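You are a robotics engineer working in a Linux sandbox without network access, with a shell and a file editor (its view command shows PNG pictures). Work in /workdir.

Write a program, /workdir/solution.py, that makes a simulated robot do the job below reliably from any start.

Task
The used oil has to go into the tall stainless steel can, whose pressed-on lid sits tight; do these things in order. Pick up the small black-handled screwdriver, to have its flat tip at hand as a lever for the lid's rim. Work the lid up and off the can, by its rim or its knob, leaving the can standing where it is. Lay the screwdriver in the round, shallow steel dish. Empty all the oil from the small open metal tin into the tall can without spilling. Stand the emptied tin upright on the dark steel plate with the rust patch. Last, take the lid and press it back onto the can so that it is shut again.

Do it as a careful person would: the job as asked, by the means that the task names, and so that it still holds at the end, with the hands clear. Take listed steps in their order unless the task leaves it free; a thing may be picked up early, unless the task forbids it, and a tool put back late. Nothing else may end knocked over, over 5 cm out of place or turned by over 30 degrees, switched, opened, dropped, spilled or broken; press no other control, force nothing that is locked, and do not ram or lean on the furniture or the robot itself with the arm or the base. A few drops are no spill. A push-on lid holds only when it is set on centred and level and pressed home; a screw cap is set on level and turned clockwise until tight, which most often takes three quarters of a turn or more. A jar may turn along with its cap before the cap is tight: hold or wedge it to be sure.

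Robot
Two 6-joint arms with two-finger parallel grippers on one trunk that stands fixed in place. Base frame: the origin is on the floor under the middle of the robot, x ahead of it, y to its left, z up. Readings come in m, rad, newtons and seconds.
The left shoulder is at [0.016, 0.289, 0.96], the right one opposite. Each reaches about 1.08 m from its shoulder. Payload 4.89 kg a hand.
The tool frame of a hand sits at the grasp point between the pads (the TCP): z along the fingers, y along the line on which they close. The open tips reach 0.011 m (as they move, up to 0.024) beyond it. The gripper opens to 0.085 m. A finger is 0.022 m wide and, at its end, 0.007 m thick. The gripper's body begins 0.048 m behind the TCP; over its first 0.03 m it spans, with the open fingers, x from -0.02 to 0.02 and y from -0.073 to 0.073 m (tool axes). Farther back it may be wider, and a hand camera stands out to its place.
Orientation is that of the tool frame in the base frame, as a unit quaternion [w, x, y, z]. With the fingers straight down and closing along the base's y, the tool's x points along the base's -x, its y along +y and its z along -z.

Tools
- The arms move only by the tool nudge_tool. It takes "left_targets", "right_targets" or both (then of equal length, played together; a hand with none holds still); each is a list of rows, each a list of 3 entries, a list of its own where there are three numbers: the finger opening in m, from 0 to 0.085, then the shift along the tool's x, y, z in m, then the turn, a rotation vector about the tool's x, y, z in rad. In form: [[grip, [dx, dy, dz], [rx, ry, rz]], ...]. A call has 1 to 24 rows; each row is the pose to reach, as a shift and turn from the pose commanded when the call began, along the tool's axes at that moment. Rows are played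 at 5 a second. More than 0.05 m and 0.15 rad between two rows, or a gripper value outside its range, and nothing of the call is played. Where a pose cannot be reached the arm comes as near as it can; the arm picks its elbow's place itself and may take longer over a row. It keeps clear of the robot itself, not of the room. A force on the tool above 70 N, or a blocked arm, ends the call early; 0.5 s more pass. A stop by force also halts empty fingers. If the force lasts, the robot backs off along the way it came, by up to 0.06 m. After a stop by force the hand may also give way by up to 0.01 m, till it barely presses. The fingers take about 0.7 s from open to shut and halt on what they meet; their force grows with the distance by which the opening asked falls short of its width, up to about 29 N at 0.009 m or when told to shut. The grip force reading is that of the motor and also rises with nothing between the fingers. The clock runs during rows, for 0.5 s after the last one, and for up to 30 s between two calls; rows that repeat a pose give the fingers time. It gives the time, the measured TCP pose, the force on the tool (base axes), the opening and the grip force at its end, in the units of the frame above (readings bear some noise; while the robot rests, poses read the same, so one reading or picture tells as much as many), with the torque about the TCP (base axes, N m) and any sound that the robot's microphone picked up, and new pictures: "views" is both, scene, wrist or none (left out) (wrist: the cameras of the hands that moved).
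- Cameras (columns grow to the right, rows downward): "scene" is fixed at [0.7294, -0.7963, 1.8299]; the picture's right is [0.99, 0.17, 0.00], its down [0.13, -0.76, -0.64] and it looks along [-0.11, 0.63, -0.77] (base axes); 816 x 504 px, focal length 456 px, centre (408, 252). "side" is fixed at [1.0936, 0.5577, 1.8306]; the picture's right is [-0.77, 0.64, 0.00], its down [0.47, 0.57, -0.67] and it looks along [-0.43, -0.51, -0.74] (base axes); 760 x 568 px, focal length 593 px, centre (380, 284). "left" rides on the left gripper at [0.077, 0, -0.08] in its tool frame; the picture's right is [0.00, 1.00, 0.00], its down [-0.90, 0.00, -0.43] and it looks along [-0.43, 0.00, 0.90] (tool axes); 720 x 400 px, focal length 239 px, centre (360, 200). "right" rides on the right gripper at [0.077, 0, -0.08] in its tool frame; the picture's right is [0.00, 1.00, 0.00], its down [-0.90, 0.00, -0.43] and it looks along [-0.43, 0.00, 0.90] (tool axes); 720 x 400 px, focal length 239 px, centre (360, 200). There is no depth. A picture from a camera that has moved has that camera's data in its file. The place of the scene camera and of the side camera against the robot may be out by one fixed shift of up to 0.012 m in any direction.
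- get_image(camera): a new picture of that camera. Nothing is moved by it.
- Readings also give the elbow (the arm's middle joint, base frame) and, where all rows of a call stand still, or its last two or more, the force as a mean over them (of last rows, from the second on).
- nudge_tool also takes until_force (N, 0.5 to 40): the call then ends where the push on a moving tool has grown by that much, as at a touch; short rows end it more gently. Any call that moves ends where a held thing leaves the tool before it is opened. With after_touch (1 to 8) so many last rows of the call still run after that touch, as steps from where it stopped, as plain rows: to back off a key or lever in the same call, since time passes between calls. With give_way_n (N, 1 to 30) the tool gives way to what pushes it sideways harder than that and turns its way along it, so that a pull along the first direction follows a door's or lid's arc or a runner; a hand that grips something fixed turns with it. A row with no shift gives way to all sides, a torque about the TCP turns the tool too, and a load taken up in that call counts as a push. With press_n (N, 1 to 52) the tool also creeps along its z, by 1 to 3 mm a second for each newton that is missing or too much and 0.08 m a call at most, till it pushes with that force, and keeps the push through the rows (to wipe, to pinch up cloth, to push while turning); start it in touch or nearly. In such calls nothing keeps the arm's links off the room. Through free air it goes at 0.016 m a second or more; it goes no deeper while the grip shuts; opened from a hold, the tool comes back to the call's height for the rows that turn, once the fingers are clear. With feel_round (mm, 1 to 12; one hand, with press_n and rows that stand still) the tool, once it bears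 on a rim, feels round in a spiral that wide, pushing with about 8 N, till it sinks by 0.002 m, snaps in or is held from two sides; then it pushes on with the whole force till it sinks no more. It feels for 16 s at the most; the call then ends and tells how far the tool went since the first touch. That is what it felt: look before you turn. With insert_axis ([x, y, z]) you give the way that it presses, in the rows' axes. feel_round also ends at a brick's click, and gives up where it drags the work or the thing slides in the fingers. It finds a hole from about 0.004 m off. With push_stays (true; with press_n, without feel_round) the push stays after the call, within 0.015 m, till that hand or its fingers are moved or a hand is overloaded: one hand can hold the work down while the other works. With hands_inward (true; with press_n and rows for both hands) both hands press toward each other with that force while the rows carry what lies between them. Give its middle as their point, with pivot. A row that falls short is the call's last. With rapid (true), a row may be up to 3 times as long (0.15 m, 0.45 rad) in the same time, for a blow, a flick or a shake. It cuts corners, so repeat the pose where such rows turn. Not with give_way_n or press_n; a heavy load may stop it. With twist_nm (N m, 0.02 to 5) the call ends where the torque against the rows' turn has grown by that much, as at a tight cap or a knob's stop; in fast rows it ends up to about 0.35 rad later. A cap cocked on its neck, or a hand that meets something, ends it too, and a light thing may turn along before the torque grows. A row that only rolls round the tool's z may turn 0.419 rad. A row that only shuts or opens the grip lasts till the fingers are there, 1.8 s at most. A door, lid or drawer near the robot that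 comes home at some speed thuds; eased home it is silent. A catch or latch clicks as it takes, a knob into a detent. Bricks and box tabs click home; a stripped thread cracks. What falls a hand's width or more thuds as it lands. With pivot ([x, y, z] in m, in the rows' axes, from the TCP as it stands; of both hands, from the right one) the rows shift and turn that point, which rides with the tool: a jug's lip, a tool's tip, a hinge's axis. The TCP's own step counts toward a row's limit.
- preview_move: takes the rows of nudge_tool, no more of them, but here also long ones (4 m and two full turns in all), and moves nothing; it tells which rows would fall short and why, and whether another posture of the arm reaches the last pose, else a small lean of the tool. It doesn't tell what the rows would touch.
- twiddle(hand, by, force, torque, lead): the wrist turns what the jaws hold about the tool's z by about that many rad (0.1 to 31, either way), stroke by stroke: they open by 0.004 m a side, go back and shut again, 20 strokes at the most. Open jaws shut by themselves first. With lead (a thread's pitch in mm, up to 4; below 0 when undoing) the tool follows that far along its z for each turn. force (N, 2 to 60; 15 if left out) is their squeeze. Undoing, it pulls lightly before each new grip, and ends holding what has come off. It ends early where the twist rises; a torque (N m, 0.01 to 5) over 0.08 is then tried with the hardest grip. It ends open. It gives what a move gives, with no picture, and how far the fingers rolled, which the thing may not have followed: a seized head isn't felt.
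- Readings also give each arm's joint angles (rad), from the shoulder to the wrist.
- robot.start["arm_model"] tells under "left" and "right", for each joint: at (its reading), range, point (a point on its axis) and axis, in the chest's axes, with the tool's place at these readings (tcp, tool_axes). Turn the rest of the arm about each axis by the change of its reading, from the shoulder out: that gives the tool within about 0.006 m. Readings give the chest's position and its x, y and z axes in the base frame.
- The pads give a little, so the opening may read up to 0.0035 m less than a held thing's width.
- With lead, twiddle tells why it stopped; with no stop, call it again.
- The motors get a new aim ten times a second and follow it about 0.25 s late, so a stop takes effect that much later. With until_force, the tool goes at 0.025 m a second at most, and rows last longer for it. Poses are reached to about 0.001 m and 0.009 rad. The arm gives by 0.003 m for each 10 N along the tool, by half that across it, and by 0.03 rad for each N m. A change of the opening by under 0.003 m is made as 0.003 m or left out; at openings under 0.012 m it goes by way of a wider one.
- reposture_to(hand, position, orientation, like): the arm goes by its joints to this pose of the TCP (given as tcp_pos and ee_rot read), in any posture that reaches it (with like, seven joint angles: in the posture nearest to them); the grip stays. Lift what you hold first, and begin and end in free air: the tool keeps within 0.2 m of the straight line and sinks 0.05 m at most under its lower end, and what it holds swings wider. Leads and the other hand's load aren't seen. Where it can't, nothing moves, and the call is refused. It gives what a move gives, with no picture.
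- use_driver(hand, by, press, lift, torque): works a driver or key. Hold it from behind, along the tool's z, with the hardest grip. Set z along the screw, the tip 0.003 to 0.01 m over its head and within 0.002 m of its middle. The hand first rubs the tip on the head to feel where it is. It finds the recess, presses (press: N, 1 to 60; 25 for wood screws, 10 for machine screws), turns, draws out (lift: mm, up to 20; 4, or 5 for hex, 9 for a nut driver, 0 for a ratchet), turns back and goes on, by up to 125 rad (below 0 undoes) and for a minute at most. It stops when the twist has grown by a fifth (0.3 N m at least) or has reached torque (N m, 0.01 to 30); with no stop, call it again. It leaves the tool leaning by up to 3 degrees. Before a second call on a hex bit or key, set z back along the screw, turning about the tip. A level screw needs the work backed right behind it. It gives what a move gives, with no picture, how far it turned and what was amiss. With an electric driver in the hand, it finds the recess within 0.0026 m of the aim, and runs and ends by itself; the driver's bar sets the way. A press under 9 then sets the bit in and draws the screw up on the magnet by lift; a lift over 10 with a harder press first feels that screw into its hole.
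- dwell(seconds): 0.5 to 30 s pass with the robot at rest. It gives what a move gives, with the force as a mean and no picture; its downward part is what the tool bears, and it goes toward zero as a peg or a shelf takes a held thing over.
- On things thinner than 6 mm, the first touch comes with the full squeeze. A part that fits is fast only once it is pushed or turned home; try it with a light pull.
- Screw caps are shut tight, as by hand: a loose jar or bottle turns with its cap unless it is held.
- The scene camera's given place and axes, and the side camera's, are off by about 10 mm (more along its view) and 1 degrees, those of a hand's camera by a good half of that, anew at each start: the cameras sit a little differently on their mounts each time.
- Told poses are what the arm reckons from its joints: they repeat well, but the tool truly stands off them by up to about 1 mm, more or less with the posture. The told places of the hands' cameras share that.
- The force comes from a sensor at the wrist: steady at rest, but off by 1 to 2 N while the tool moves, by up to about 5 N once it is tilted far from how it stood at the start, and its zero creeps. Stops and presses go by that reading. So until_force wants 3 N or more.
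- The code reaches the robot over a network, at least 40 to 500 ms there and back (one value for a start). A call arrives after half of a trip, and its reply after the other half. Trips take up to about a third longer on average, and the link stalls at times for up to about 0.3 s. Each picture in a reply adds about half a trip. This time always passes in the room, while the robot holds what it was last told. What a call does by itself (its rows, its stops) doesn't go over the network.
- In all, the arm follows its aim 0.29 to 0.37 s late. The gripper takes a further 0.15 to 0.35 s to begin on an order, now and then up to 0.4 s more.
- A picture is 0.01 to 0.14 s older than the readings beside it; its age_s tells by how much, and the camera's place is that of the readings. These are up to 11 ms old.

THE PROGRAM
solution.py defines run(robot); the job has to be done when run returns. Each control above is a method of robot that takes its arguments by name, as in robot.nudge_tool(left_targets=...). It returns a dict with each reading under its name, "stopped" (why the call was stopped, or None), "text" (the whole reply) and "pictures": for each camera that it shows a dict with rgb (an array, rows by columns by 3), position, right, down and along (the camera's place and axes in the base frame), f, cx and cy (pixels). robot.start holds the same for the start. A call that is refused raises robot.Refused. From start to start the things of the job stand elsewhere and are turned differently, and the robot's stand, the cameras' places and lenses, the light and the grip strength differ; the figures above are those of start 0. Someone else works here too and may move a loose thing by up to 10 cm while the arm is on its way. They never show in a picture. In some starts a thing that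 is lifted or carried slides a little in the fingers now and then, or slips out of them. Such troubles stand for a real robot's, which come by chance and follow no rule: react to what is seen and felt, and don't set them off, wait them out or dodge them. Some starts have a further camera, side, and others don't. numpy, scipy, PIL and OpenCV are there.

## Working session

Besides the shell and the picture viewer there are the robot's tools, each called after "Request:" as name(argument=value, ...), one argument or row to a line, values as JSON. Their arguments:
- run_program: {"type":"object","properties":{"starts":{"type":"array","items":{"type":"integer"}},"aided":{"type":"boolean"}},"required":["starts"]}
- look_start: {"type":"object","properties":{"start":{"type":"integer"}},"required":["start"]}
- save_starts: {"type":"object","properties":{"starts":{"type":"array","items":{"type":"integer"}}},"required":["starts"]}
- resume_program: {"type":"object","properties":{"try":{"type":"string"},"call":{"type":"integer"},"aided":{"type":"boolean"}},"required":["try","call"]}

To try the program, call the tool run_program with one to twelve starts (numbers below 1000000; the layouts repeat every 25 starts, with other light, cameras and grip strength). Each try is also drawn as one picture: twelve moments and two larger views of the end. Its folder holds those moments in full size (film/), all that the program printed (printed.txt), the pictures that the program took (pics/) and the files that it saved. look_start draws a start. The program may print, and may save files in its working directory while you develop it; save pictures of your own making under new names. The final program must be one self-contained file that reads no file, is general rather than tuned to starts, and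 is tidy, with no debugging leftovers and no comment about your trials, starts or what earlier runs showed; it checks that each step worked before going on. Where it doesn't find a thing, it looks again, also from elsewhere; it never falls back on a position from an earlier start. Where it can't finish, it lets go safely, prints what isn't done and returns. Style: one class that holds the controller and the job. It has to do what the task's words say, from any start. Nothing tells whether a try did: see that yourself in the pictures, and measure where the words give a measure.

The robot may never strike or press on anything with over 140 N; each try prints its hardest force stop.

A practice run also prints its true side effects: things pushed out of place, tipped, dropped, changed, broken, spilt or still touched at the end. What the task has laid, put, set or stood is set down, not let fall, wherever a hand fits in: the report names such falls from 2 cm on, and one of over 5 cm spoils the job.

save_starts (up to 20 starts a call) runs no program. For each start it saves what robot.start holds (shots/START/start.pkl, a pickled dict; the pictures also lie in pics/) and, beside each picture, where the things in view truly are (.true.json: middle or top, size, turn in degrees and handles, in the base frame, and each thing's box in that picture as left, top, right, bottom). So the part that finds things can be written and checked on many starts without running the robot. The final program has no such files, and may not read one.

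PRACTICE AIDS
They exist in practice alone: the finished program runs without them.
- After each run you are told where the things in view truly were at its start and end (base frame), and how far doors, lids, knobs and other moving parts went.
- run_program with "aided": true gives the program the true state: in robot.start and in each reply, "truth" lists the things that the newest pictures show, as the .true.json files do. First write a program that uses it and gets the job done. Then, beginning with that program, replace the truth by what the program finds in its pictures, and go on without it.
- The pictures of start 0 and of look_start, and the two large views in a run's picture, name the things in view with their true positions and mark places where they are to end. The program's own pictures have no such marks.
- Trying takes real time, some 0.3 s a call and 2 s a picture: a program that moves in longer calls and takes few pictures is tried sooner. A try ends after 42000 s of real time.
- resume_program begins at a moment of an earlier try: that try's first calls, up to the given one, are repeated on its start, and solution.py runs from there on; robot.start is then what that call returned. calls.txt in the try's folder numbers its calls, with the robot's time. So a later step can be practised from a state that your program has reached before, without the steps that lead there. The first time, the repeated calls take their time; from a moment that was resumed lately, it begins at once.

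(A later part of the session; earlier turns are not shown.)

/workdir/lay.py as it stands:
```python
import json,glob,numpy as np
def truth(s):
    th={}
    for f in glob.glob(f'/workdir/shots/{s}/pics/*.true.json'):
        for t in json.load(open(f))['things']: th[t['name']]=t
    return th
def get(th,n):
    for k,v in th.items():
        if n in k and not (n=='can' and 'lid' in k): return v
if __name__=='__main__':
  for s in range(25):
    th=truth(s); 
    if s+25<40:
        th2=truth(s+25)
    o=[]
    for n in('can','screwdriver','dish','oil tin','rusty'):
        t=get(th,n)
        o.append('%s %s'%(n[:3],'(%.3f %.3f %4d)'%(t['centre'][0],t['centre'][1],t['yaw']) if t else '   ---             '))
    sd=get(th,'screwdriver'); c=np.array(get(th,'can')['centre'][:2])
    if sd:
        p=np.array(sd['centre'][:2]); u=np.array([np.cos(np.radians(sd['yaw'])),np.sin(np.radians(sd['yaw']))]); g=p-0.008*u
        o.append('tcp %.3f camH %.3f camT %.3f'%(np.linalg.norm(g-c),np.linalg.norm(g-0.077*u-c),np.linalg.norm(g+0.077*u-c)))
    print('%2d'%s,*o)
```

View /workdir/v/a.png

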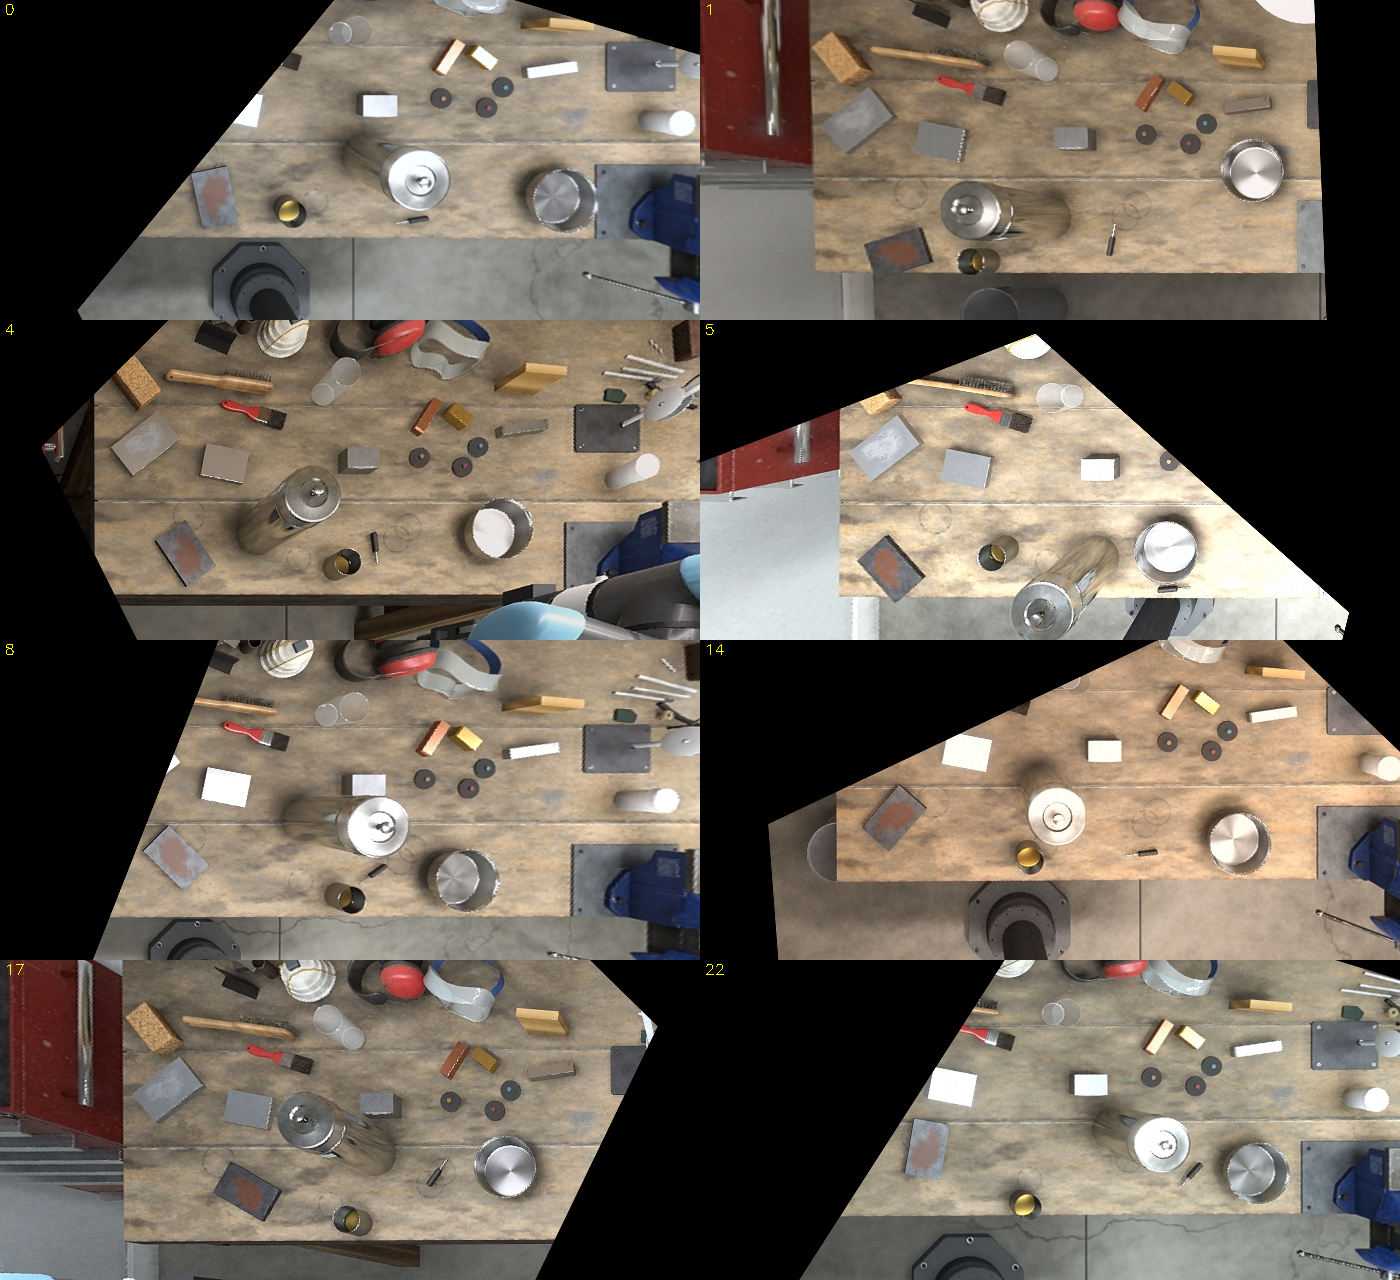

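```bash
mkdir -p /workdir/src && cd /workdir && cat > src/a_head.py <<'EOF'
"""Empty the tin of used oil into the tall can and shut the can again."""
import itertools

import cv2
import numpy as np
from scipy.optimize import least_squares

HANDS = ("left", "right")
UP = np.array([0.0, 0.0, 1.0])

# Heights over the floor and sizes of the things, in metres.
BENCH = 0.88
TRAVEL = BENCH + 0.33
CAN_RADIUS, CAN_TOP = 0.0585, BENCH + 0.182
LID_RADIUS, LID_SEAT = 0.063, BENCH + 0.162
LID_HEIGHT, KNOB_HEIGHT = 0.027, 0.044
TIN_RADIUS, TIN_HEIGHT = 0.033, 0.042
DISH_RADIUS, DISH_HEIGHT = 0.074, 0.042
PLATE_LENGTH, PLATE_WIDTH, PLATE_HEIGHT = 0.14, 0.09, 0.01
DRIVER_LENGTH, HANDLE_LENGTH, HANDLE_WIDTH = 0.081, 0.048, 0.013

# The hand as balls in the tool frame: x, y, z, radius.
HAND_BALLS = np.array([
    [0, 0.052, -0.055, 0.022], [0, -0.052, -0.055, 0.022], [0, 0, -0.085, 0.04], [0, 0, -0.13, 0.042],
    [0, 0, -0.18, 0.046], [0, 0, -0.242, 0.062], [0.08, 0, -0.087, 0.023], [-0.042, 0, -0.11, 0.025]])


def turn(vector):
    """The rotation matrix of a rotation vector."""
    return cv2.Rodrigues(np.asarray(vector, float))[0]


def turn_vector(rotation):
    """The rotation vector of a rotation matrix."""
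    return cv2.Rodrigues(np.ascontiguousarray(rotation))[0].ravel()


def yaw(degrees):
    return turn(UP * np.radians(degrees))


def heading(degrees):
    return yaw(degrees)[:, 0]


def bearing(vector):
    return np.degrees(np.arctan2(vector[1], vector[0]))


def aim(azimuth, lean, roll=0.0):
    """Fingers leaning from straight down toward an azimuth; with no roll the camera hangs below them."""
    return yaw(azimuth) @ turn([0, np.radians(180 - lean), 0]) @ yaw(roll)


def at(place, height):
    return np.array([place[0], place[1], height], float)


def apart(a, b):
    return float(np.hypot(a[0] - b[0], a[1] - b[1]))


EOF
cat > src/b_motion.py <<'EOF'
class OilJob:
    """The controller of both arms and the job that they do."""

    def __init__(self, robot):
        self.robot = robot
        self.reply = robot.start
        self.sounds = ""
        self.arms = {hand: self.read_arm(robot.start, hand) for hand in HANDS}
        self.aimed = {hand: self.pose(hand) for hand in HANDS}
        self.opening = {hand: 0.085 for hand in HANDS}
        self.home = {hand: self.joints(hand) for hand in HANDS}
        self.mount = {hand: np.zeros(7) for hand in HANDS}
        self.held = dict.fromkeys(HANDS)
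        self.places = {}
        self.driver_tip = None

    # ------------------------------------------------------------------ readings

    def pose(self, hand, reply=None):
        reply = reply or self.reply
        w, *axis = reply[hand + "_ee_rot"]
        length = max(np.linalg.norm(axis), 1e-12)
        return np.array(reply[hand + "_tcp_pos"], float), turn(np.array(axis) * 2 * np.arctan2(length, w) / length)

    def joints(self, hand):
        return np.array(self.reply[hand + "_joint angles"], float)[self.arms[hand]["moving"]]

    def gap(self, hand):
        return self.reply[hand + "_finger_gap"]

    def force(self, hand, seconds=0.5):
        """The mean force on the resting tool."""
        self.note(self.robot.dwell(seconds=seconds))
        return np.array(self.reply[hand + "_ft_force"], float)

    def note(self, reply):
        self.reply = reply
        self.sounds += " ".join(line for line in reply["text"].splitlines() if line.startswith("heard"))

    # ------------------------------------------------------------------ kinematics and clearance

    @staticmethod
    def read_arm(start, hand):
        model = start["arm_model"][hand]
        moving = [i for i, (low, high) in enumerate(model["range"]) if high > low]
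        chest, origin = np.array(start["chest axes"], float).T, np.array(start["chest position"], float)
        axes = np.array(model["axis"], float)[moving] @ chest.T
        left, _, right = np.linalg.svd(chest @ np.array(model["tool_axes"], float).T)
        return {"moving": moving, "at": np.array(model["at"], float)[moving],
                "range": np.array(model["range"], float)[moving],
                "points": np.array(model["point"], float)[moving] @ chest.T + origin,
                "axes": axes / np.linalg.norm(axes, axis=1, keepdims=True),
                "tcp": chest @ np.array(model["tcp"], float) + origin, "tool": left @ right}

    def forward(self, hand, angles):
        """The tool's place and axes, and each joint's point and axis, at these joint angles."""
        arm = self.arms[hand]
        rotation, shift, points, axes = np.eye(3), np.zeros(3), [], []
        for point, axis, angle in zip(arm["points"], arm["axes"], angles - arm["at"]):
            points.append(rotation @ point + shift)
            axes.append(rotation @ axis)
            rotation = rotation @ turn(axis * angle)
            shift = points[-1] - rotation @ point
        return rotation @ arm["tcp"] + shift, rotation @ arm["tool"], np.array(points), np.array(axes)

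    def inverse(self, hand, place, axes, near=None):
        """Joint angles for a pose, or None. With near, the wrist keeps its winding."""
        angles = (self.home[hand] if near is None else near).copy()
        if near is None:
            rest = self.forward(hand, angles)[1]
            swing = np.cross(rest[:, 2], axes[:, 2])
            rest = turn(swing * np.arccos(np.clip(rest[:, 2] @ axes[:, 2], -1, 1))
                        / max(np.linalg.norm(swing), 1e-9)) @ rest
            angles[5] -= np.radians(bearing(rest.T @ axes[:, 0]))
        for _ in range(40):
            now, tool, points, hinges = self.forward(hand, angles)
            error = np.r_[place - now, 0.3 * turn_vector(axes @ tool.T)]
            if np.linalg.norm(error) < 2e-4:
                if near is None:
                    angles[5] = (angles[5] + np.pi) % (2 * np.pi) - np.pi
                return angles if self.joint_room(hand, angles) > 0 else None
            jacobian = np.vstack([np.cross(hinges, now - points).T, 0.3 * hinges.T])
            step = jacobian.T @ np.linalg.solve(jacobian @ jacobian.T + 1e-4 * np.eye(6), error)
            angles += step * min(1.0, 0.4 / np.abs(step).max())
        return None

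    def joint_room(self, hand, angles):
        """How far, in rad, the arm is from its joints' stops, a stretched elbow and a straight wrist."""
        low, high = self.arms[hand]["range"].T
        return min((angles - low).min() - 0.04, (high - angles).min() - 0.04, angles[2] - 0.25,
                   np.sin(angles[4]) - 0.3)

    def obstacles(self, but=()):
        """What stands on the bench, as rows of x, y, radius, top."""
        shapes = {"can": (LID_RADIUS, LID_SEAT + KNOB_HEIGHT), "tin": (TIN_RADIUS, BENCH + TIN_HEIGHT),
                  "dish": (DISH_RADIUS, BENCH + DISH_HEIGHT), "lid": (LID_RADIUS, BENCH + KNOB_HEIGHT)}
        rows = [[*self.places[name][:2], *shape] for name, shape in shapes.items()
                if name in self.places and name not in but]
        return np.array(rows + [[0.0, 0.0, 9.0, BENCH]])

    def clearance(self, hand, angles, opening, but=()):
        """The least distance of hand and forearm from the bench and what stands on it."""
        place, axes, points, _ = self.forward(hand, angles)
        fingers = [[0, side * (opening / 2 + out), z, radius] for side in (-1, 1)
                   for out, z, radius in ((0.002, 0.005, 0.011), (0.008, -0.022, 0.015))]
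        balls = np.vstack([fingers, HAND_BALLS])
        centres = np.vstack([balls[:, :3] @ axes.T + place, points[3], points[4]])
        radii = np.r_[balls[:, 3], 0.068, 0.068]
        things = self.obstacles(but)
        aside = np.linalg.norm(centres[:, None, :2] - things[:, :2], axis=2) - things[:, 2]
        above = centres[:, None, 2] - things[:, 3]
        gaps = np.hypot(np.maximum(aside, 0), np.maximum(above, 0)) - radii[:, None]
        gaps[:len(fingers), -1] = 1.0
        return gaps.min()

    def merit(self, hand, poses, opening, but=()):
        """How well the arm passes through these poses in turn; not above zero where it cannot."""
        angles, worst = None, 1.0
        for place, axes in poses:
            angles = self.inverse(hand, place, axes, angles)
            if angles is None:
                return -1.0
            worst = min(worst, self.joint_room(hand, angles) / 0.15,
                        self.clearance(hand, angles, opening, but) / 0.025)
        return worst

    def outward(self, hand, place):
        """The azimuth from an arm's foot to a place."""
        return bearing(at(place, 0) - at(self.arms[hand]["points"][0], 0))

    @staticmethod
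    def best(choices, merit, what):
        """The first choice with full merit, else the one with most."""
        found, most = None, 0.0
        for choice in choices:
            value = merit(choice)
            if value >= 1.0:
                return choice
            if value > most:
                found, most = choice, value
        if found is None:
            raise RuntimeError("there is no safe way to " + what)
        return found

    # ------------------------------------------------------------------ motion

    def line(self, hand, place=None, axes=None, step=0.04, rows=1, start=None):
        """Poses along a straight line; what is left out stays as it is."""
        place0, axes0 = start or self.aimed[hand]
        shift = np.zeros(3) if place is None else place - place0
        swing = np.zeros(3) if axes is None else turn_vector(axes @ axes0.T)
        rows = max(rows, int(np.ceil(max(np.linalg.norm(shift) / step, np.linalg.norm(swing) / (3 * step)))))
        return [(place0 + shift * share, turn(swing * share) @ axes0) for share in np.arange(1, rows + 1) / rows]

    def gentle(self, hand, place, axes=None, step=0.025):
        """Poses along a straight line that begins and ends slowly."""
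        fine = self.line(hand, place, axes, step / 30)
        shares = np.linspace(0, 1, len(fine) // 20 + 4)[1:]
        return [fine[int(round((len(fine) - 1) * share ** 2 * (3 - 2 * share)))] for share in shares]

    def route(self, hand, place, axes):
        """Poses up to the travel height, across and down to a pose, winding the wrist the way that is open."""
        place0, axes0 = self.aimed[hand]
        first, last = at(place0, max(place0[2], TRAVEL)), at(place, max(place[2], TRAVEL))
        begin, end = self.inverse(hand, place0, axes0, self.joints(hand)), self.inverse(hand, place, axes)
        if end is None:
            raise RuntimeError(f"the {hand} hand cannot reach {place.round(2)}")
        begin = self.joints(hand) if begin is None else begin
        path = self.line(hand, first) if first[2] > place0[2] + 1e-3 else []
        pose = (first, axes0)
        for share in np.arange(1, 121) / 120:
            further = (first + (last - first) * share, self.forward(hand, begin + (end - begin) * share)[1])
            if share == 1:
                further = (last, axes)
            if (share == 1 or np.linalg.norm(further[0] - pose[0]) > 0.037
                    or np.linalg.norm(turn_vector(further[1] @ pose[1].T)) > 0.1):
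                path += self.line(hand, *further, step=0.048, start=pose)
                pose = further
        return path + (self.line(hand, place, start=pose) if last[2] > place[2] + 1e-3 else [])

    def play(self, paths, **options):
        """Run the hands' poses together; tells whether a touch or a loss ended them early."""
        count = max(map(len, paths.values()))
        paths = {hand: path + path[-1:] * (count - len(path)) for hand, path in paths.items()}
        for first in range(0, count, 24):
            targets = {}
            for hand, path in paths.items():
                place0, axes0 = self.aimed[hand]
                targets[hand + "_targets"] = [
                    [self.opening[hand], (axes0.T @ (place - place0)).tolist(), turn_vector(axes0.T @ axes).tolist()]
                    for place, axes in path[first:first + 24]]
            self.note(self.robot.nudge_tool(**targets, **options))
            stopped = self.reply["stopped"]
            for hand, path in paths.items():
                self.aimed[hand] = self.pose(hand) if stopped or "press_n" in options else path[first:first + 24][-1]
            if stopped:
                return True
        return False

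    def move(self, hand, place=None, axes=None, step=0.04, rows=1, **options):
        return self.play({hand: self.line(hand, place, axes, step, rows)}, **options)

    def shift(self, hand, by, **options):
        return self.move(hand, self.aimed[hand][0] + by, **options)

    def go(self, hand, place, axes):
        return self.play({hand: self.route(hand, place, axes)})

    def grip(self, hand, opening):
        self.opening[hand] = opening
        self.move(hand, rows=2)
        return self.gap(hand)

    def park(self, hand):
        self.go(hand, *self.forward(hand, self.home[hand])[:2])

EOF
cat > e9.py <<'EOF'
np.set_printoptions(precision=4,suppress=True,linewidth=200)
class Dev(OilJob):
    def truth(s,cam='scene',r=None):
        r=r or s.robot.get_image(camera=cam)
        t=r.get('truth')
        if isinstance(t,dict): t=t.get('things',t)
        if not hasattr(s,'tr'): s.tr={}
        for x in t:
            n=x['name']
            k='lid' if 'can lid' in n else 'can' if 'rag can' in n else 'driver' if 'screwdriver' in n else 'dish' if 'dish' in n else 'tin' if 'oil tin' in n else 'plate' if 'rusty' in n else None
            if k: s.tr[k]=x
    def T(s,k): return np.array(s.tr[k]['centre'],float)
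    def show(s,h,tag=''):
        p,R=s.pose(h)
        print(tag,h[0],'t',s.reply['time_s'],'p',p,'e',((p-s.aimed[h][0])*1000).round(1),'F',np.round(s.reply[h+'_ft_force'],1),'g',s.gap(h),(s.reply['stopped'] or '')[:60],*[l for l in s.reply['text'].split('\n') if not l.startswith(('left','right','chest','time','stopped'))])
    def pick(s):
        c=s.T('driver'); az=s.tr['driver']['yaw']; d=heading(az); g=at(c-0.008*d,BENCH+0.025)
        R=s.best([aim(az,0),aim(az+180,0)],lambda R:s.merit('right',[(g+UP*0.12,R),(g,R)],0.035),'pick')
        s.opening['right']=0.035
        s.go('right',g+UP*0.1,R); s.move('right',g+UP*0.01); s.move('right',g,rows=3); s.grip('right',0.0); s.show('right','pick')
        s.driver_tip=R.T@(at(c+d*DRIVER_LENGTH/2,BENCH+0.0065)-g); print(s.driver_tip)
    def lever_axes(s,az,beta):
        side=np.sign(s.driver_tip[0])
        base=aim(az-90,65,90*side)
        return turn(heading(az+90)*np.radians(beta))@base
    def lever(s):
        can=s.places['can']; az=120; u=heading(az)
        def hold(tip,beta): 
            R=s.lever_axes(az,beta); return tip-R@s.driver_tip,R
        s.go('right',*hold(at(can-u*0.05,LID_SEAT+LID_HEIGHT+0.012),-5))
        print('shaft',s.aimed['right'][1][:,0],s.aimed['right'][1][:,2])
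        f0=s.force('right')
        s.shift('right',-UP*0.025,step=0.004,until_force=3.5); f=s.force('right')-f0
        p,R=s.pose('right'); top=(p+R@s.driver_tip)[2]; print('top',top,f)
        s.shift('right',UP*0.008); s.shift('right',-u*0.03)
        RL=aim(az-180,62); pl=at(can+u*0.051,1.027)
        s.go('left',pl+u*0.04,RL)
        s.play({'right':s.line('right',*hold(at(can-u*0.068,1.035),-5)),'left':s.line('left',pl+u*0.008,rows=2)})
        f0=s.force('right')
        s.play({'right':s.line('right',s.aimed['right'][0]+u*0.018,step=0.003),'left':s.line('left',pl-u*0.008,step=0.003)},until_force=4)
        s.show('right','touch'); s.show('left')
        s.shift('right',UP*0.007,rows=3); print(s.force('right')-f0)
        s.play({'right':s.line('right',s.aimed['right'][0]+u*0.006,rows=4),'left':s.line('left',s.aimed['left'][0]-u*0.006-UP*0.003,rows=4)}); print('pinch',s.force('right')-f0)
        p,R=s.aimed['right']; tip=p+R@s.driver_tip; s.sounds=''
        for beta in range(0,36,5):
            s.move('right',*hold(tip,beta),rows=2)
            if 'pop' in s.sounds: break
        p,R=s.pose('right')
        print('POP',beta,s.sounds,np.array(s.reply['right_ft_force'])-f0,p+R@s.driver_tip)
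        s.play({'right':s.line('right',s.aimed['right'][0]-u*0.008-UP*0.002,rows=3),'left':s.line('left',s.aimed['left'][0]+u*0.008+UP*0.002,rows=3)})
        s.play({'right':s.line('right',s.aimed['right'][0]-u*0.05),'left':s.line('left',s.aimed['left'][0]+u*0.04)})
        s.truth(); print('can',s.T('can')-can,s.tr['lid'])
        s.places['can']=s.T('can')
        s.go('right',at(s.places['dish'],TRAVEL),aim(0,0,0))
    def knob(s,c,seat,az):
        R=aim(az,45); return at(c,seat+0.043)-0.012*R[:,2],R
    def lid_off(s):
        can=s.places['can']; az=s.outward('left',can)
        p,R=s.knob(can,LID_SEAT,az); s.opening['left']=0.05
        s.go('left',p+UP*0.04,R); s.move('left',p,rows=4); f0=s.force('left'); s.grip('left',0.0); s.show('left','knob')
        s.shift('left',UP*0.007,rows=3); print('load',s.force('left')-f0)
        s.shift('left',UP*0.045,step=0.01)
        best=None
        for x in np.arange(s.edge+0.08,s.edge+0.24,0.02):
            for y in np.arange(-0.25,0.5,0.02):
                c=np.array([x,y,0]); d=min(apart(c,s.places['can'])-0.09,apart(c,s.places['tin'])-0.06,apart(c,s.places['plate'])-0.085,apart(c,s.places['dish'])-0.075)-0.063
                if d>0.01: best=(best or [])+[(-min(d,0.05)+0.05*apart(c,[0.06,0.42]),tuple(c))]
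        ch=[(np.array(c),s.outward('left',c)+d) for _,c in sorted(best)[:20] for d in (0,20,-20,40)]
        spot,az2=s.best(ch,lambda c:s.merit('left',[s.knob(c[0],BENCH+h,c[1]) for h in (0.2,0.1,0)],0.05),'put lid'); print('spot',spot,az2)
        p,R=s.knob(spot,BENCH,az2)
        s.play({'left':s.gentle('left',at(p,1.15),R,0.04)}); s.move('left',p+UP*0.012); s.move('left',p-UP*0.006,step=0.004,until_force=4); s.show('left','lid down')
        s.grip('left',0.05); s.shift('left',UP*0.05); s.places['lid']=spot; s.lid_az=az2
    def lay(s):
        d=s.places['dish']; R=aim(s.outward('right',d),0); mid=s.driver_tip*[1,1,1]-np.sign(s.driver_tip[0])*np.array([DRIVER_LENGTH/2,0,0])
        p=at(d,BENCH+0.0065+0.003)-R@mid
        s.go('right',p+UP*0.015,R); s.move('right',p-UP*0.008,step=0.004,until_force=4); s.show('right','dish'); s.grip('right',0.03); s.park('right')
    def pour_path(s,az,sense):
        way=[(50-15*k/4,0) for k in range(5)]+[(35,180*k/48) for k in range(1,49)]+[(35+37*k/12,180) for k in range(1,13)]
        R0=aim(az,50,180); axis=R0.T@UP; out=[]
        for lean,roll in way:
            R=aim(az,lean,180+sense*roll); n=R@axis
            down=-UP+n*n[2]; down=down/np.linalg.norm(down) if np.linalg.norm(down)>1e-3 else heading(az)
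            lip=n*(TIN_HEIGHT-0.024)+down*TIN_RADIUS
            out.append((at(s.places['can'],CAN_TOP+0.022+TIN_HEIGHT*max(n[2],0))-lip,R))
        return out
    def pour(s):
        tin=s.places['tin']; can=s.places['can']; pl=s.places['plate']; g=at(tin,BENCH+0.024); gp=at(pl,BENCH+PLATE_HEIGHT+0.024)
        def plan(c):
            sense,d1,d2,d3=c
            R1=aim(s.outward('left',tin)+sense*d1,50,180); path=s.pour_path(s.outward('left',can)+sense*d2,sense); R3=aim(s.outward('left',pl)+sense*d3,50,180)
            return R1,path,R3
        for sense in (1,-1):
            for d in range(-60,61,20):
                R=aim(s.outward('left',tin)+d,50,180); q=s.inverse('left',g,R)
                if sense==1: print(d,None if q is None else (q.round(2),round(s.clearance('left',q,0.085,('tin',)),3)))
        def merit(c):
            R1,path,R3=plan(c)
            return s.merit('left',[(g,R1),(g+UP*0.1,R1),(at(g,1.14),R1)]+path[::8]+path[::-16]+[(at(gp,1.14),R3),(gp,R3)],0.085,('tin',))
        c=s.best([(sense,d,d,d) for d in (35,45,25,55,15) for sense in (1,-1)],merit,'pour'); print('plan',c,merit(c))
        R1,path,R3=plan(c); s.opening['left']=0.085
        s.go('left',g+UP*0.07,R1); s.truth('left'); print(s.tr['tin']); s.move('left',g,step=0.015); f0=s.force('left'); s.grip('left',0.0); s.show('left','tin')
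        s.play({'left':s.gentle('left',at(g,1.14))}); print('load',s.force('left')-f0)
        s.play({'left':s.gentle('left',*path[0])}); s.truth('left')
        for k in range(1,len(path),8):
            s.play({'left':path[k:k+8]}); s.show('left',k); s.truth('left')
        s.force('left',4); s.truth('left'); s.truth('side'); print(s.tr['tin'])
        s.play({'left':path[-1::-2]}); s.truth('left')
        s.play({'left':s.gentle('left',at(gp,1.14),R3,0.04)}); s.move('left',gp+UP*0.012); s.move('left',gp-UP*0.006,step=0.004,until_force=4); s.show('left','tin down')
        s.grip('left',0.085); s.shift('left',UP*0.06,step=0.02); s.places['tin']=pl
    def close(s):
        p,R=s.knob(s.places['lid'],BENCH,s.lid_az); s.opening['left']=0.05
        s.go('left',p+UP*0.04,R); s.move('left',p,rows=4); s.grip('left',0.0); s.show('left','knob2')
        s.move('left',at(p,1.14)); del s.places['lid']; can=s.places['can']
        p,R=s.knob(can,LID_SEAT,s.outward('left',can)); s.play({'left':s.gentle('left',p+UP*0.035,R,0.04)}); s.truth(); print('lid-can',s.T('lid')-s.T('can'),s.tr['lid']['tilt'])
        s.sounds=''; f0=s.force('left')
        s.move('left',p-UP*0.003,step=0.004,until_force=4); s.show('left','on')
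        for k in range(8):
            s.shift('left',-UP*0.003,rows=2); print(k,np.array(s.reply['left_ft_force'])-f0,s.pose('left')[0][2],s.sounds)
            if 'snap' in s.sounds: break
        s.move('left',p); s.grip('left',0.05); s.park('left')
def run(robot):
    s=Dev(robot); s.truth(r=robot.start)
    for k in ('can','dish','tin','plate'): s.places[k]=s.T(k)
    s.edge=min(s.T('tin')[0]-0.04,s.T('driver')[0]-0.03,s.T('plate')[0]-0.05,s.T('can')[0]-0.08,s.T('dish')[0]-0.08)
    s.pick(); s.lever(); s.lid_off(); s.lay(); s.pour(); s.close()
EOF
cat src/a_head.py src/b_motion.py e9.py > solution.py
cat > fake.py <<'EOF'
"kinematic stand-in for the robot, to catch plain errors offline"
import pickle,numpy as np,sys,importlib.util
from scipy.spatial.transform import Rotation as Rot
from lay import truth
class Refused(Exception): pass
class Fake:
    Refused=Refused
    def __init__(s,n,mod):
        s.start=pickle.load(open(f'/workdir/shots/{n}/start.pkl','rb')); s.start['truth']=list(truth(n).values()); s.r=dict(s.start); s.job=mod.OilJob(s); s.q={h:s.job.home[h] for h in('left','right')}; s.p={h:s.job.pose(h) for h in s.q}; s.rows=0; s.calls=0
    def out(s): s.calls+=1; return dict(s.r,stopped=None,text='heard: pop snap')
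    def dwell(s,seconds): return s.out()
    def get_image(s,camera): return s.out()
    def nudge_tool(s,left_targets=None,right_targets=None,**k):
        for h,T in(('left',left_targets),('right',right_targets)):
            if not T: continue
            assert len(T)<=24
            p0,R0=s.p[h]; pl,Rl=p0,R0
            for g,d,w in T:
                p=p0+R0@d; R=R0@Rot.from_rotvec(w).as_matrix()
                assert np.linalg.norm(p-pl)<=0.0501,(np.linalg.norm(p-pl)); assert Rot.from_matrix(R@Rl.T).magnitude()<=0.1501,Rot.from_matrix(R@Rl.T).magnitude()
                q=s.job.inverse(h,p,R,s.q[h])
                if q is None: print('!!unreachable',h,p.round(3),s.q[h].round(2))
                else: s.q[h]=q
                pl,Rl=p,R
            s.p[h]=(p,R); x=Rot.from_matrix(R).as_quat(); s.r[h+'_tcp_pos']=p; s.r[h+'_ee_rot']=[x[3],*x[:3]]; s.r[h+'_joint angles']=np.insert(s.q[h],2,0); s.r[h+'_finger_gap']=g
        s.rows+=len(left_targets or right_targets); s.r['time_s']=round(s.rows*0.2+s.calls*0.8,1)
        return s.out()
if __name__=='__main__':
    spec=importlib.util.spec_from_file_location('sol','/workdir/solution.py'); mod=importlib.util.module_from_spec(spec); spec.loader.exec_module(mod)
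    for n in sys.argv[1:]:
        print('=====',n)
        try: mod.run(Fake(int(n),mod))
        except RuntimeError as e: print('!!',e)
EOF
time python fake.py 0 | cut -c1-200
```

```text
===== 0
pick r t 8.8 p [ 0.6973 -0.1089  0.905 ] e [0. 0. 0.] F [0. 0. 0.] g 0.0  heard: pop snap
[-0.0485 -0.      0.0185]
shaft [ 0.4981 -0.8627 -0.0872] [ 0.7665  0.4851 -0.421 ]
top 1.056 [0. 0. 0.]
touch r t 29.2 p [ 0.886  -0.0831  1.0386] e [ 0. -0.  0.] F [0. 0. 0.] g 0.0  heard: pop snap
 l t 29.2 p [0.8295 0.0482 1.027 ] e [0. 0. 0.] F [0. 0. 0.] g 0.085  heard: pop snap
[0. 0. 0.]
pinch [0. 0. 0.]
POP 0 heard: pop snap [0. 0. 0.] [ 0.873  -0.0271  1.042 ]
can [0. 0. 0.] {'name': 'rag can lid', 'centre': [0.851, 0.011, 1.064], 'size': [0.126, 0.126, 0.044], 'yaw': 83.0, 'tilt': 0, 'foot_top_z': [1.042, 1.086], 'handles': [[0.851, 0.011, 1.08]], 'box': [
knob l t 52.4 p [0.8435 0.0149 1.0935] e [0. 0. 0.] F [0. 0. 0.] g 0.0  heard: pop snap
load [0. 0. 0.]
spot [0.906 0.25  0.   ] -11.363645607231916
lid down l t 63.4 p [0.8977 0.2517 0.9255] e [0. 0. 0.] F [0. 0. 0.] g 0.0  heard: pop snap
dish r t 70.4 p [ 0.749  -0.4358  0.9   ] e [-0. -0.  0.] F [0. 0. 0.] g 0.0  heard: pop snap
-60 (array([-0.16,  0.56,  1.76,  2.38,  0.7 ,  1.65]), np.float64(0.037))
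-40 (array([-0.13,  0.55,  1.93,  2.93,  0.8 ,  2.18]), np.float64(0.037))
-20 (array([-0.06,  0.55,  2.01,  3.29,  1.04,  2.62]), np.float64(0.037))
0 (array([0.05, 0.56, 2.03, 3.45, 1.37, 2.97]), np.float64(0.036))
20 (array([ 0.18,  0.59,  1.99,  3.43,  1.73, -3.  ]), np.float64(0.036))
40 (array([ 0.29,  0.62,  1.88,  3.25,  2.07, -2.67]), np.float64(0.037))
60 (array([ 0.36,  0.65,  1.74,  2.89,  2.32, -2.25]), np.float64(0.037))
!! there is no safe way to pour
real	0m0.925s
user	0m0.869s
sys	0m0.112s
```

```bash
cd /workdir && sed -i 's/R=aim(az,lean,180+sense\*roll)/R=aim(az,lean,180-sense*roll)/' e9.py && python - <<'EOF'
import re
s=open('/workdir/src/b_motion.py').read()
s=s.replace('''        shapes = {"can": (LID_RADIUS, LID_SEAT + KNOB_HEIGHT), "tin": (TIN_RADIUS, BENCH + TIN_HEIGHT),
                  "dish": (DISH_RADIUS, BENCH + DISH_HEIGHT), "lid": (LID_RADIUS, BENCH + KNOB_HEIGHT)}''','''        shapes = {"can": (CAN_RADIUS, CAN_TOP) if "lid" in self.places else (LID_RADIUS, LID_SEAT + KNOB_HEIGHT),
                  "tin": (TIN_RADIUS, BENCH + TIN_HEIGHT), "dish": (DISH_RADIUS, BENCH + DISH_HEIGHT),
                  "lid": (LID_RADIUS, BENCH + KNOB_HEIGHT)}''')
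open('/workdir/src/b_motion.py','w').write(s)
EOF
cat src/a_head.py src/b_motion.py e9.py > solution.py; time python fake.py $(seq 0 24) | grep -E "=====|!!|plan|spot" | cut -c1-150 | paste -sd' ' | sed 's/=====/\n/g'
```

```text
 0 spot [0.906 0.25  0.   ] -11.363645607231916 plan (-1, 45, 45, 45) 0.8885024473897344 
 1 spot [0.759 0.27  0.   ] -12.119858400899115 plan (-1, 15, 15, 15) 0.8884625464965671 
 2 spot [0.889 0.35  0.   ] -4.825637582947515 plan (-1, 15, 15, 15) 0.8884419677280467 
 3 spot [ 0.621 -0.19   0.   ] -47.39983304370948 plan (-1, 15, 15, 15) 0.8884507823408819 
 4 spot [ 0.657 -0.13   0.   ] -42.65173731584242 plan (-1, 15, 15, 15) 0.8884861494859168 
 5 !! there is no safe way to pick 
 6 spot [0.847 0.47  0.   ] 3.644223431652552 plan (-1, 15, 15, 15) 0.888463253724248 
 7 spot [ 0.702 -0.21   0.   ] -44.46277660466492 plan (-1, 15, 15, 15) 0.8884320611952171 
 8 spot [0.645 0.25  0.   ] -16.186828220629504 plan (-1, 15, 15, 15) 0.8884305184282985 
 9 spot [0.853 0.33  0.   ] -6.481925790982861 plan (-1, 15, 15, 15) 0.8884171433454083 
 10 spot [ 0.684 -0.01   0.   ] -34.57797463053413 plan (-1, 15, 15, 15) 0.8884495691981934 
 11 spot [0.776 0.31  0.   ] -8.733005173715313 plan (-1, 15, 15, 15) 0.8884341055701087 
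 12 spot [0.777 0.37  0.   ] -3.9965284364174853 plan (-1, 15, 15, 15) 0.8884114137539226 
 13 spot [0.787 0.31  0.   ] -8.60397470331162 plan (-1, 15, 15, 15) 0.8884207256294155 
 14 spot [ 0.757 -0.13   0.   ] -38.2779025075825 plan (-1, 15, 15, 15) 0.8882824188456743 
 15 spot [0.847 0.15  0.   ] -18.932437958478037 plan (-1, 15, 15, 15) 0.8883987234713645 
 16 spot [0.767 0.39  0.   ] -2.4297635967170517 plan (-1, 15, 15, 15) 0.8884676332565226 
 17 spot [0.633 0.49  0.   ] 6.98566534634751 plan (-1, 15, 15, 15) 0.8884233525782695 
 18 spot [ 0.652 -0.13   0.   ] -42.90237421095825 plan (-1, 15, 15, 15) 0.8884379867577467 
 19 spot [0.891 0.43  0.   ] 0.6970703687729108 plan (-1, 15, 15, 15) 0.8884478625595053 
 20 spot [0.911 0.21  0.   ] -33.86875248053842 plan (-1, 15, 15, 15) 0.8884431846581501 
 21 !! the right hand cannot reach [ 0.82 -0.45  1.21] 
 22 spot [0.813 0.13  0.   ] -21.053823280932434 plan (-1, 15, 15, 15) 0.8879415326400556 
 23 spot [0.842 0.49  0.   ] 5.109944688971815 plan (-1, 15, 15, 15) 0.8884132973184181 
 24 spot [0.66 0.25 0.  ] -15.822742626806953 plan (-1, 15, 15, 15) 0.8884392604192429
real	0m13.118s
user	0m12.995s
sys	0m0.203s
```

```bash
cd /workdir && python - <<'EOF'
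s=open('/workdir/src/a_head.py').read()
s=s.replace("TRAVEL = BENCH + 0.33","TRAVEL = BENCH + 0.29")
open('/workdir/src/a_head.py','w').write(s)
EOF
cat src/a_head.py src/b_motion.py e9.py > solution.py; python fake.py 21 3 | grep -E "=====|!!|plan|spot" | cut -c1-150
```

```text
===== 21
spot [ 0.755 -0.09   0.   ] -36.257210387492606
plan (-1, 15, 15, 15) 0.8884476426014357
===== 3
spot [ 0.621 -0.19   0.   ] -47.39983304370948
plan (-1, 15, 15, 15) 0.8884507823408819
```

Request:
run_program(
  starts=[7],
  aided=true,
)

```text
start 7: the program ran to its end; ended at 214 s after 104 calls; force stops 3, the hardest at 105 N; side effects: rag can tipped; rag can/cap on the floor; spilled 40 ml or g; rag can was pushed out of place; something was spilt; picture: runs/014_start7/film.png
truly, at the start (base frame, m): small screwdriver middle [0.68, -0.138, 0.886], turned 20.0 degrees; stainless rag can middle [0.743, -0.019, 0.971], turned -138.0 degrees; steel parts dish middle [0.702, -0.391, 0.901], turned 45.0 degrees; open oil tin middle [0.758, 0.187, 0.901], turned -89.0 degrees; rusty steel plate middle [0.711, 0.383, 0.885], turned 172.0 degrees; rag can lid middle [0.743, -0.019, 1.064], turned -138.0 degrees
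truly, at the end (base frame, m): small screwdriver middle [0.702, -0.392, 0.9], turned 3.0 degrees; stainless rag can middle [0.66, 1.519, 0.058], turned 84.0 degrees; steel parts dish middle [0.702, -0.391, 0.901], turned 45.0 degrees; open oil tin middle [0.698, 0.201, 0.901], turned -69.0 degrees; rusty steel plate middle [0.711, 0.383, 0.885], turned 172.0 degrees; rag can lid middle [0.115, 0.37, 0.022], turned 45.0 degrees
 3.19,  2.07, -2.67]), np.float64(0.037))
60 (array([ 0.36,  0.71,  1.62,  2.84,  2.32, -2.25]), np.float64(0.031))
plan (-1, 15, 15, 15) 0.8884303970567101
{'name': 'open oil tin', 'centre': [0.758, 0.187, 0.901], 'size': [0.066, 0.066, 0.042], 'yaw': -89.0, 'tilt': 0, 'foot_top_z': [0.88, 0.922]}
tin l t 95.3 p [0.7598 0.1866 0.9037] e [ 1.8 -0.4 -0.3] F [0.6 2.7 0.8] g 0.0648  stops so far: 1, the hardest at 101 N
load [ 0.2 -0.6 -1. ]
1 l t 107.0 p [0.745  0.016  1.1164] e [ 1.5  0.1 -0.6] F [ 0.2  0.7 -0.7] g 0.0648  stops so far: 1, the hardest at 101 N
9 l t 109.6 p [0.77   0.0077 1.1214] e [ 1.  -0.1 -0.7] F [ 0.7  1.2 -0.1] g 0.0648  stops so far: 1, the hardest at 101 N
17 l t 112.3 p [ 0.7777 -0.0054  1.1245] e [ 1.5 -0.1 -0.2] F [ 0.7  1.3 -0.6] g 0.0648  stops so far: 1, the hardest at 101 N
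25 l t 114.9 p [ 0.7756 -0.0173  1.1237] e [ 0.8  0.3 -0.3] F [ 0.7  0.8 -0.5] g 0.0648  stops so far: 1, the hardest at 101 N
33 l t 117.6 p [ 0.7699 -0.0269  1.1211] e [ 0.9  0.1 -0.3] F [ 0.3  1.1 -0.2] g 0.0648  stops so far: 1, the hardest at 101 N
41 l t 120.2 p [ 0.7632 -0.0336  1.1185] e [ 1.  -0.  -0.8] F [0.9 0.7 0. ] g 0.0648  stops so far: 1, the hardest at 101 N
49 l t 122.9 p [ 0.7556 -0.031   1.1182] e [ 1.4  0.1 -0.8] F [0.7 1.2 0.1] g 0.0648  stops so far: 1, the hardest at 101 N
57 l t 125.6 p [ 0.7447 -0.0193  1.1211] e [ 1.2  0.1 -0.4] F [1.8 2.2 0.8] g 0.0648  stops so far: 1, the hardest at 101 N
{'name': 'open oil tin', 'centre': [0.746, -0.02, 1.121], 'size': [0.066, 0.066, 0.042], 'yaw': 22.0, 'tilt': 122, 'foot_top_z': [1.071, 1.172]}
tin down l t 147.4 p [0.7123 0.383  0.9137] e [0. 0. 0.] F [1.6 2.4 1.3] g 0.0648 stopped in row 5 (left hand): the force on the tool changed  stops so far: 1, the hardest at 101 N
knob2 l t 163.1 p [0.8518 0.4886 1.1014] e [0. 0. 0.] F [0.9 3.  1.4] g 0.0216 stopped in row 2 (left hand): the held thing left the tool;  stops so far: 3, the hardest at 105 N
lid-can [-0.242 -0.23  -0.759] 18
on l t 197.7 p [ 0.7386 -0.0168  1.0908] e [ 0.7 -0.4  0.3] F [ 1.8  3.3 -0.3] g 0.0  stops so far: 3, the hardest at 105 N
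0 [ 0.3 -0.4 -0.2] 1.0882 heard: thud, thud, thud
1 [ 0.6 -0.1  0. ] 1.0853 heard: thud, thud, thud
2 [-0.1 -0.1  1.1] 1.0822 heard: thud, thud, thud
3 [-0.2 -0.1  0.4] 1.0789 heard: thud, thud, thud
4 [0.5 0.  0.4] 1.0761 heard: thud, thud, thud
5 [ 0.1 -0.2  0.6] 1.073 heard: thud, thud, thud
6 [ 0.  -0.8  0.6] 1.0701 heard: thud, thud, thud
7 [ 0.3 -0.2  0.4] 1.0671 heard: thud, thud, thud
```

```bash
cd /workdir && cut -c1-260 runs/014_start7/printed.txt | head -30; cut -c1-200 runs/014_start7/calls.txt | head -60
```

```text
pick r t 8.5 p [ 0.6726 -0.1415  0.9055] e [ 0.1 -0.8  0.5] F [ 0.1 -0.1  0.1] g 0.0128 
[-0.0485 -0.      0.0185]
shaft [ 0.4981 -0.8627 -0.0872] [ 0.7665  0.4851 -0.421 ]
top 1.07073015866672 [0.  0.1 0.7]
touch r t 31.1 p [ 0.7826 -0.1211  1.0385] e [0. 0. 0.] F [3.1 2.2 3.8] g 0.0128 stopped in row 6 (left hand): the force on the tool changed 
 l t 31.1 p [0.7181 0.0246 1.0267] e [0. 0. 0.] F [0.8 1.7 0.9] g 0.0851 stopped in row 6 (left hand): the force on the tool changed 
[-0.3  0.6 -3.2]
pinch [  7.2 -12.2  -3.9]
POP 5 heard: pop [  7.5 -12.3  -2.6] [ 0.773  -0.0698  1.0411]
can [ 0.002 -0.002  0.   ] {'name': 'rag can lid', 'centre': [0.745, -0.021, 1.063], 'size': [0.126, 0.126, 0.044], 'yaw': -137.0, 'tilt': 0, 'foot_top_z': [1.041, 1.085], 'handles': [[0.745, -0.021, 1.079]]}
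knob l t 56.1 p [ 0.7376 -0.0161  1.0935] e [-0.3  0.3  0. ] F [1.1 2.4 1. ] g 0.0221 
load [ 0.1  0.  -4.8]
spot [0.862 0.49  0.   ] 4.981898923345099
lid down l t 68.7 p [0.8483 0.4868 1.1033] e [0. 0. 0.] F [ 1.2  2.1 -1.2] g 0.0221 stopped in row 3 (left hand): the force on the tool changed  stops so far: 1, the hardest at 101 N
dish r t 75.6 p [ 0.6954 -0.3921  0.919 ] e [0. 0. 0.] F [0.5 0.  0.5] g 0.0128 stopped in row 4 (right hand): the force on the tool changed stops so far: 1, the hardest at 101 N
-60 (array([-0.13,  0.63,  1.64,  2.36,  0.7 ,  1.69]), np.float64(0.037))
-40 (array([-0.1 ,  0.61,  1.81,  2.9 ,  0.81,  2.22]), np.float64(0.037))
-20 (array([-0.03,  0.61,  1.9 ,  3.25,  1.05,  2.64]), np.float64(0.037))
0 (array([0.08, 0.62, 1.92, 3.4 , 1.38, 2.98]), np.float64(0.036))
20 (array([ 0.2 ,  0.64,  1.87,  3.37,  1.74, -3.  ]), np.float64(0.036))
40 (array([ 0.3 ,  0.68,  1.77,  3.19,  2.07, -2.67]), np.float64(0.037))
60 (array([ 0.36,  0.71,  1.62,  2.84,  2.32, -2.25]), np.float64(0.031))
plan (-1, 15, 15, 15) 0.8884303970567101
{'name': 'open oil tin', 'centre': [0.758, 0.187, 0.901], 'size': [0.066, 0.066, 0.042], 'yaw': -89.0, 'tilt': 0, 'foot_top_z': [0.88, 0.922]}
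tin l t 95.3 p [0.7598 0.1866 0.9037] e [ 1.8 -0.4 -0.3] F [0.6 2.7 0.8] g 0.0648  stops so far: 1, the hardest at 101 N
load [ 0.2 -0.6 -1. ]
1 l t 107.0 p [0.745  0.016  1.1164] e [ 1.5  0.1 -0.6] F [ 0.2  0.7 -0.7] g 0.0648  stops so far: 1, the hardest at 101 N
9 l t 109.6 p [0.77   0.0077 1.1214] e [ 1.  -0.1 -0.7] F [ 0.7  1.2 -0.1] g 0.0648  stops so far: 1, the hardest at 101 N
17 l t 112.3 p [ 0.7777 -0.0054  1.1245] e [ 1.5 -0.1 -0.2] F [ 0.7  1.3 -0.6] g 0.0648  stops so far: 1, the hardest at 101 N
25 l t 114.9 p [ 0.7756 -0.0173  1.1237] e [ 0.8  0.3 -0.3] F [ 0.7  0.8 -0.5] g 0.0648  stops so far: 1, the hardest at 101 N
1 3.8 s nudge_tool
2 5.3 s nudge_tool
3 6.7 s nudge_tool
4 8.5 s nudge_tool
5 14.2 s nudge_tool
6 16.0 s nudge_tool
7 17.2 s dwell
8 18.9 s nudge_tool
9 20.1 s dwell
10 21.1 s nudge_tool
11 22.1 s nudge_tool
12 26.8 s nudge_tool
13 28.1 s nudge_tool
14 29.2 s dwell
15 31.1 s nudge_tool
16 32.5 s nudge_tool
17 33.6 s dwell
18 35.3 s nudge_tool
19 36.4 s dwell
20 37.7 s nudge_tool
21 38.9 s nudge_tool
22 40.3 s nudge_tool
23 41.6 s nudge_tool
24 41.7 s get_image
25 47.5 s nudge_tool
26 48.5 s nudge_tool
27 51.5 s nudge_tool
28 53.2 s nudge_tool
29 54.3 s dwell
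30 56.1 s nudge_tool
31 57.6 s nudge_tool
32 58.7 s dwell
33 60.6 s nudge_tool
34 66.0 s nudge_tool
35 67.5 s nudge_tool
36 68.7 s nudge_tool
37 70.6 s nudge_tool
38 71.8 s nudge_tool
39 74.2 s nudge_tool
40 75.6 s nudge_tool
41 77.2 s nudge_tool
42 81.9 s nudge_tool
43 87.7 s nudge_tool
44 89.7 s nudge_tool
45 89.9 s get_image
46 91.8 s nudge_tool
47 93.0 s dwell
48 95.3 s nudge_tool
49 99.5 s nudge_tool
50 100.7 s dwell
51 104.3 s nudge_tool
52 104.4 s get_image
53 107.0 s nudge_tool
54 107.1 s get_image
55 109.6 s nudge_tool
56 109.8 s get_image
57 112.3 s nudge_tool
58 112.4 s get_image
59 114.9 s nudge_tool
60 115.1 s get_image
```

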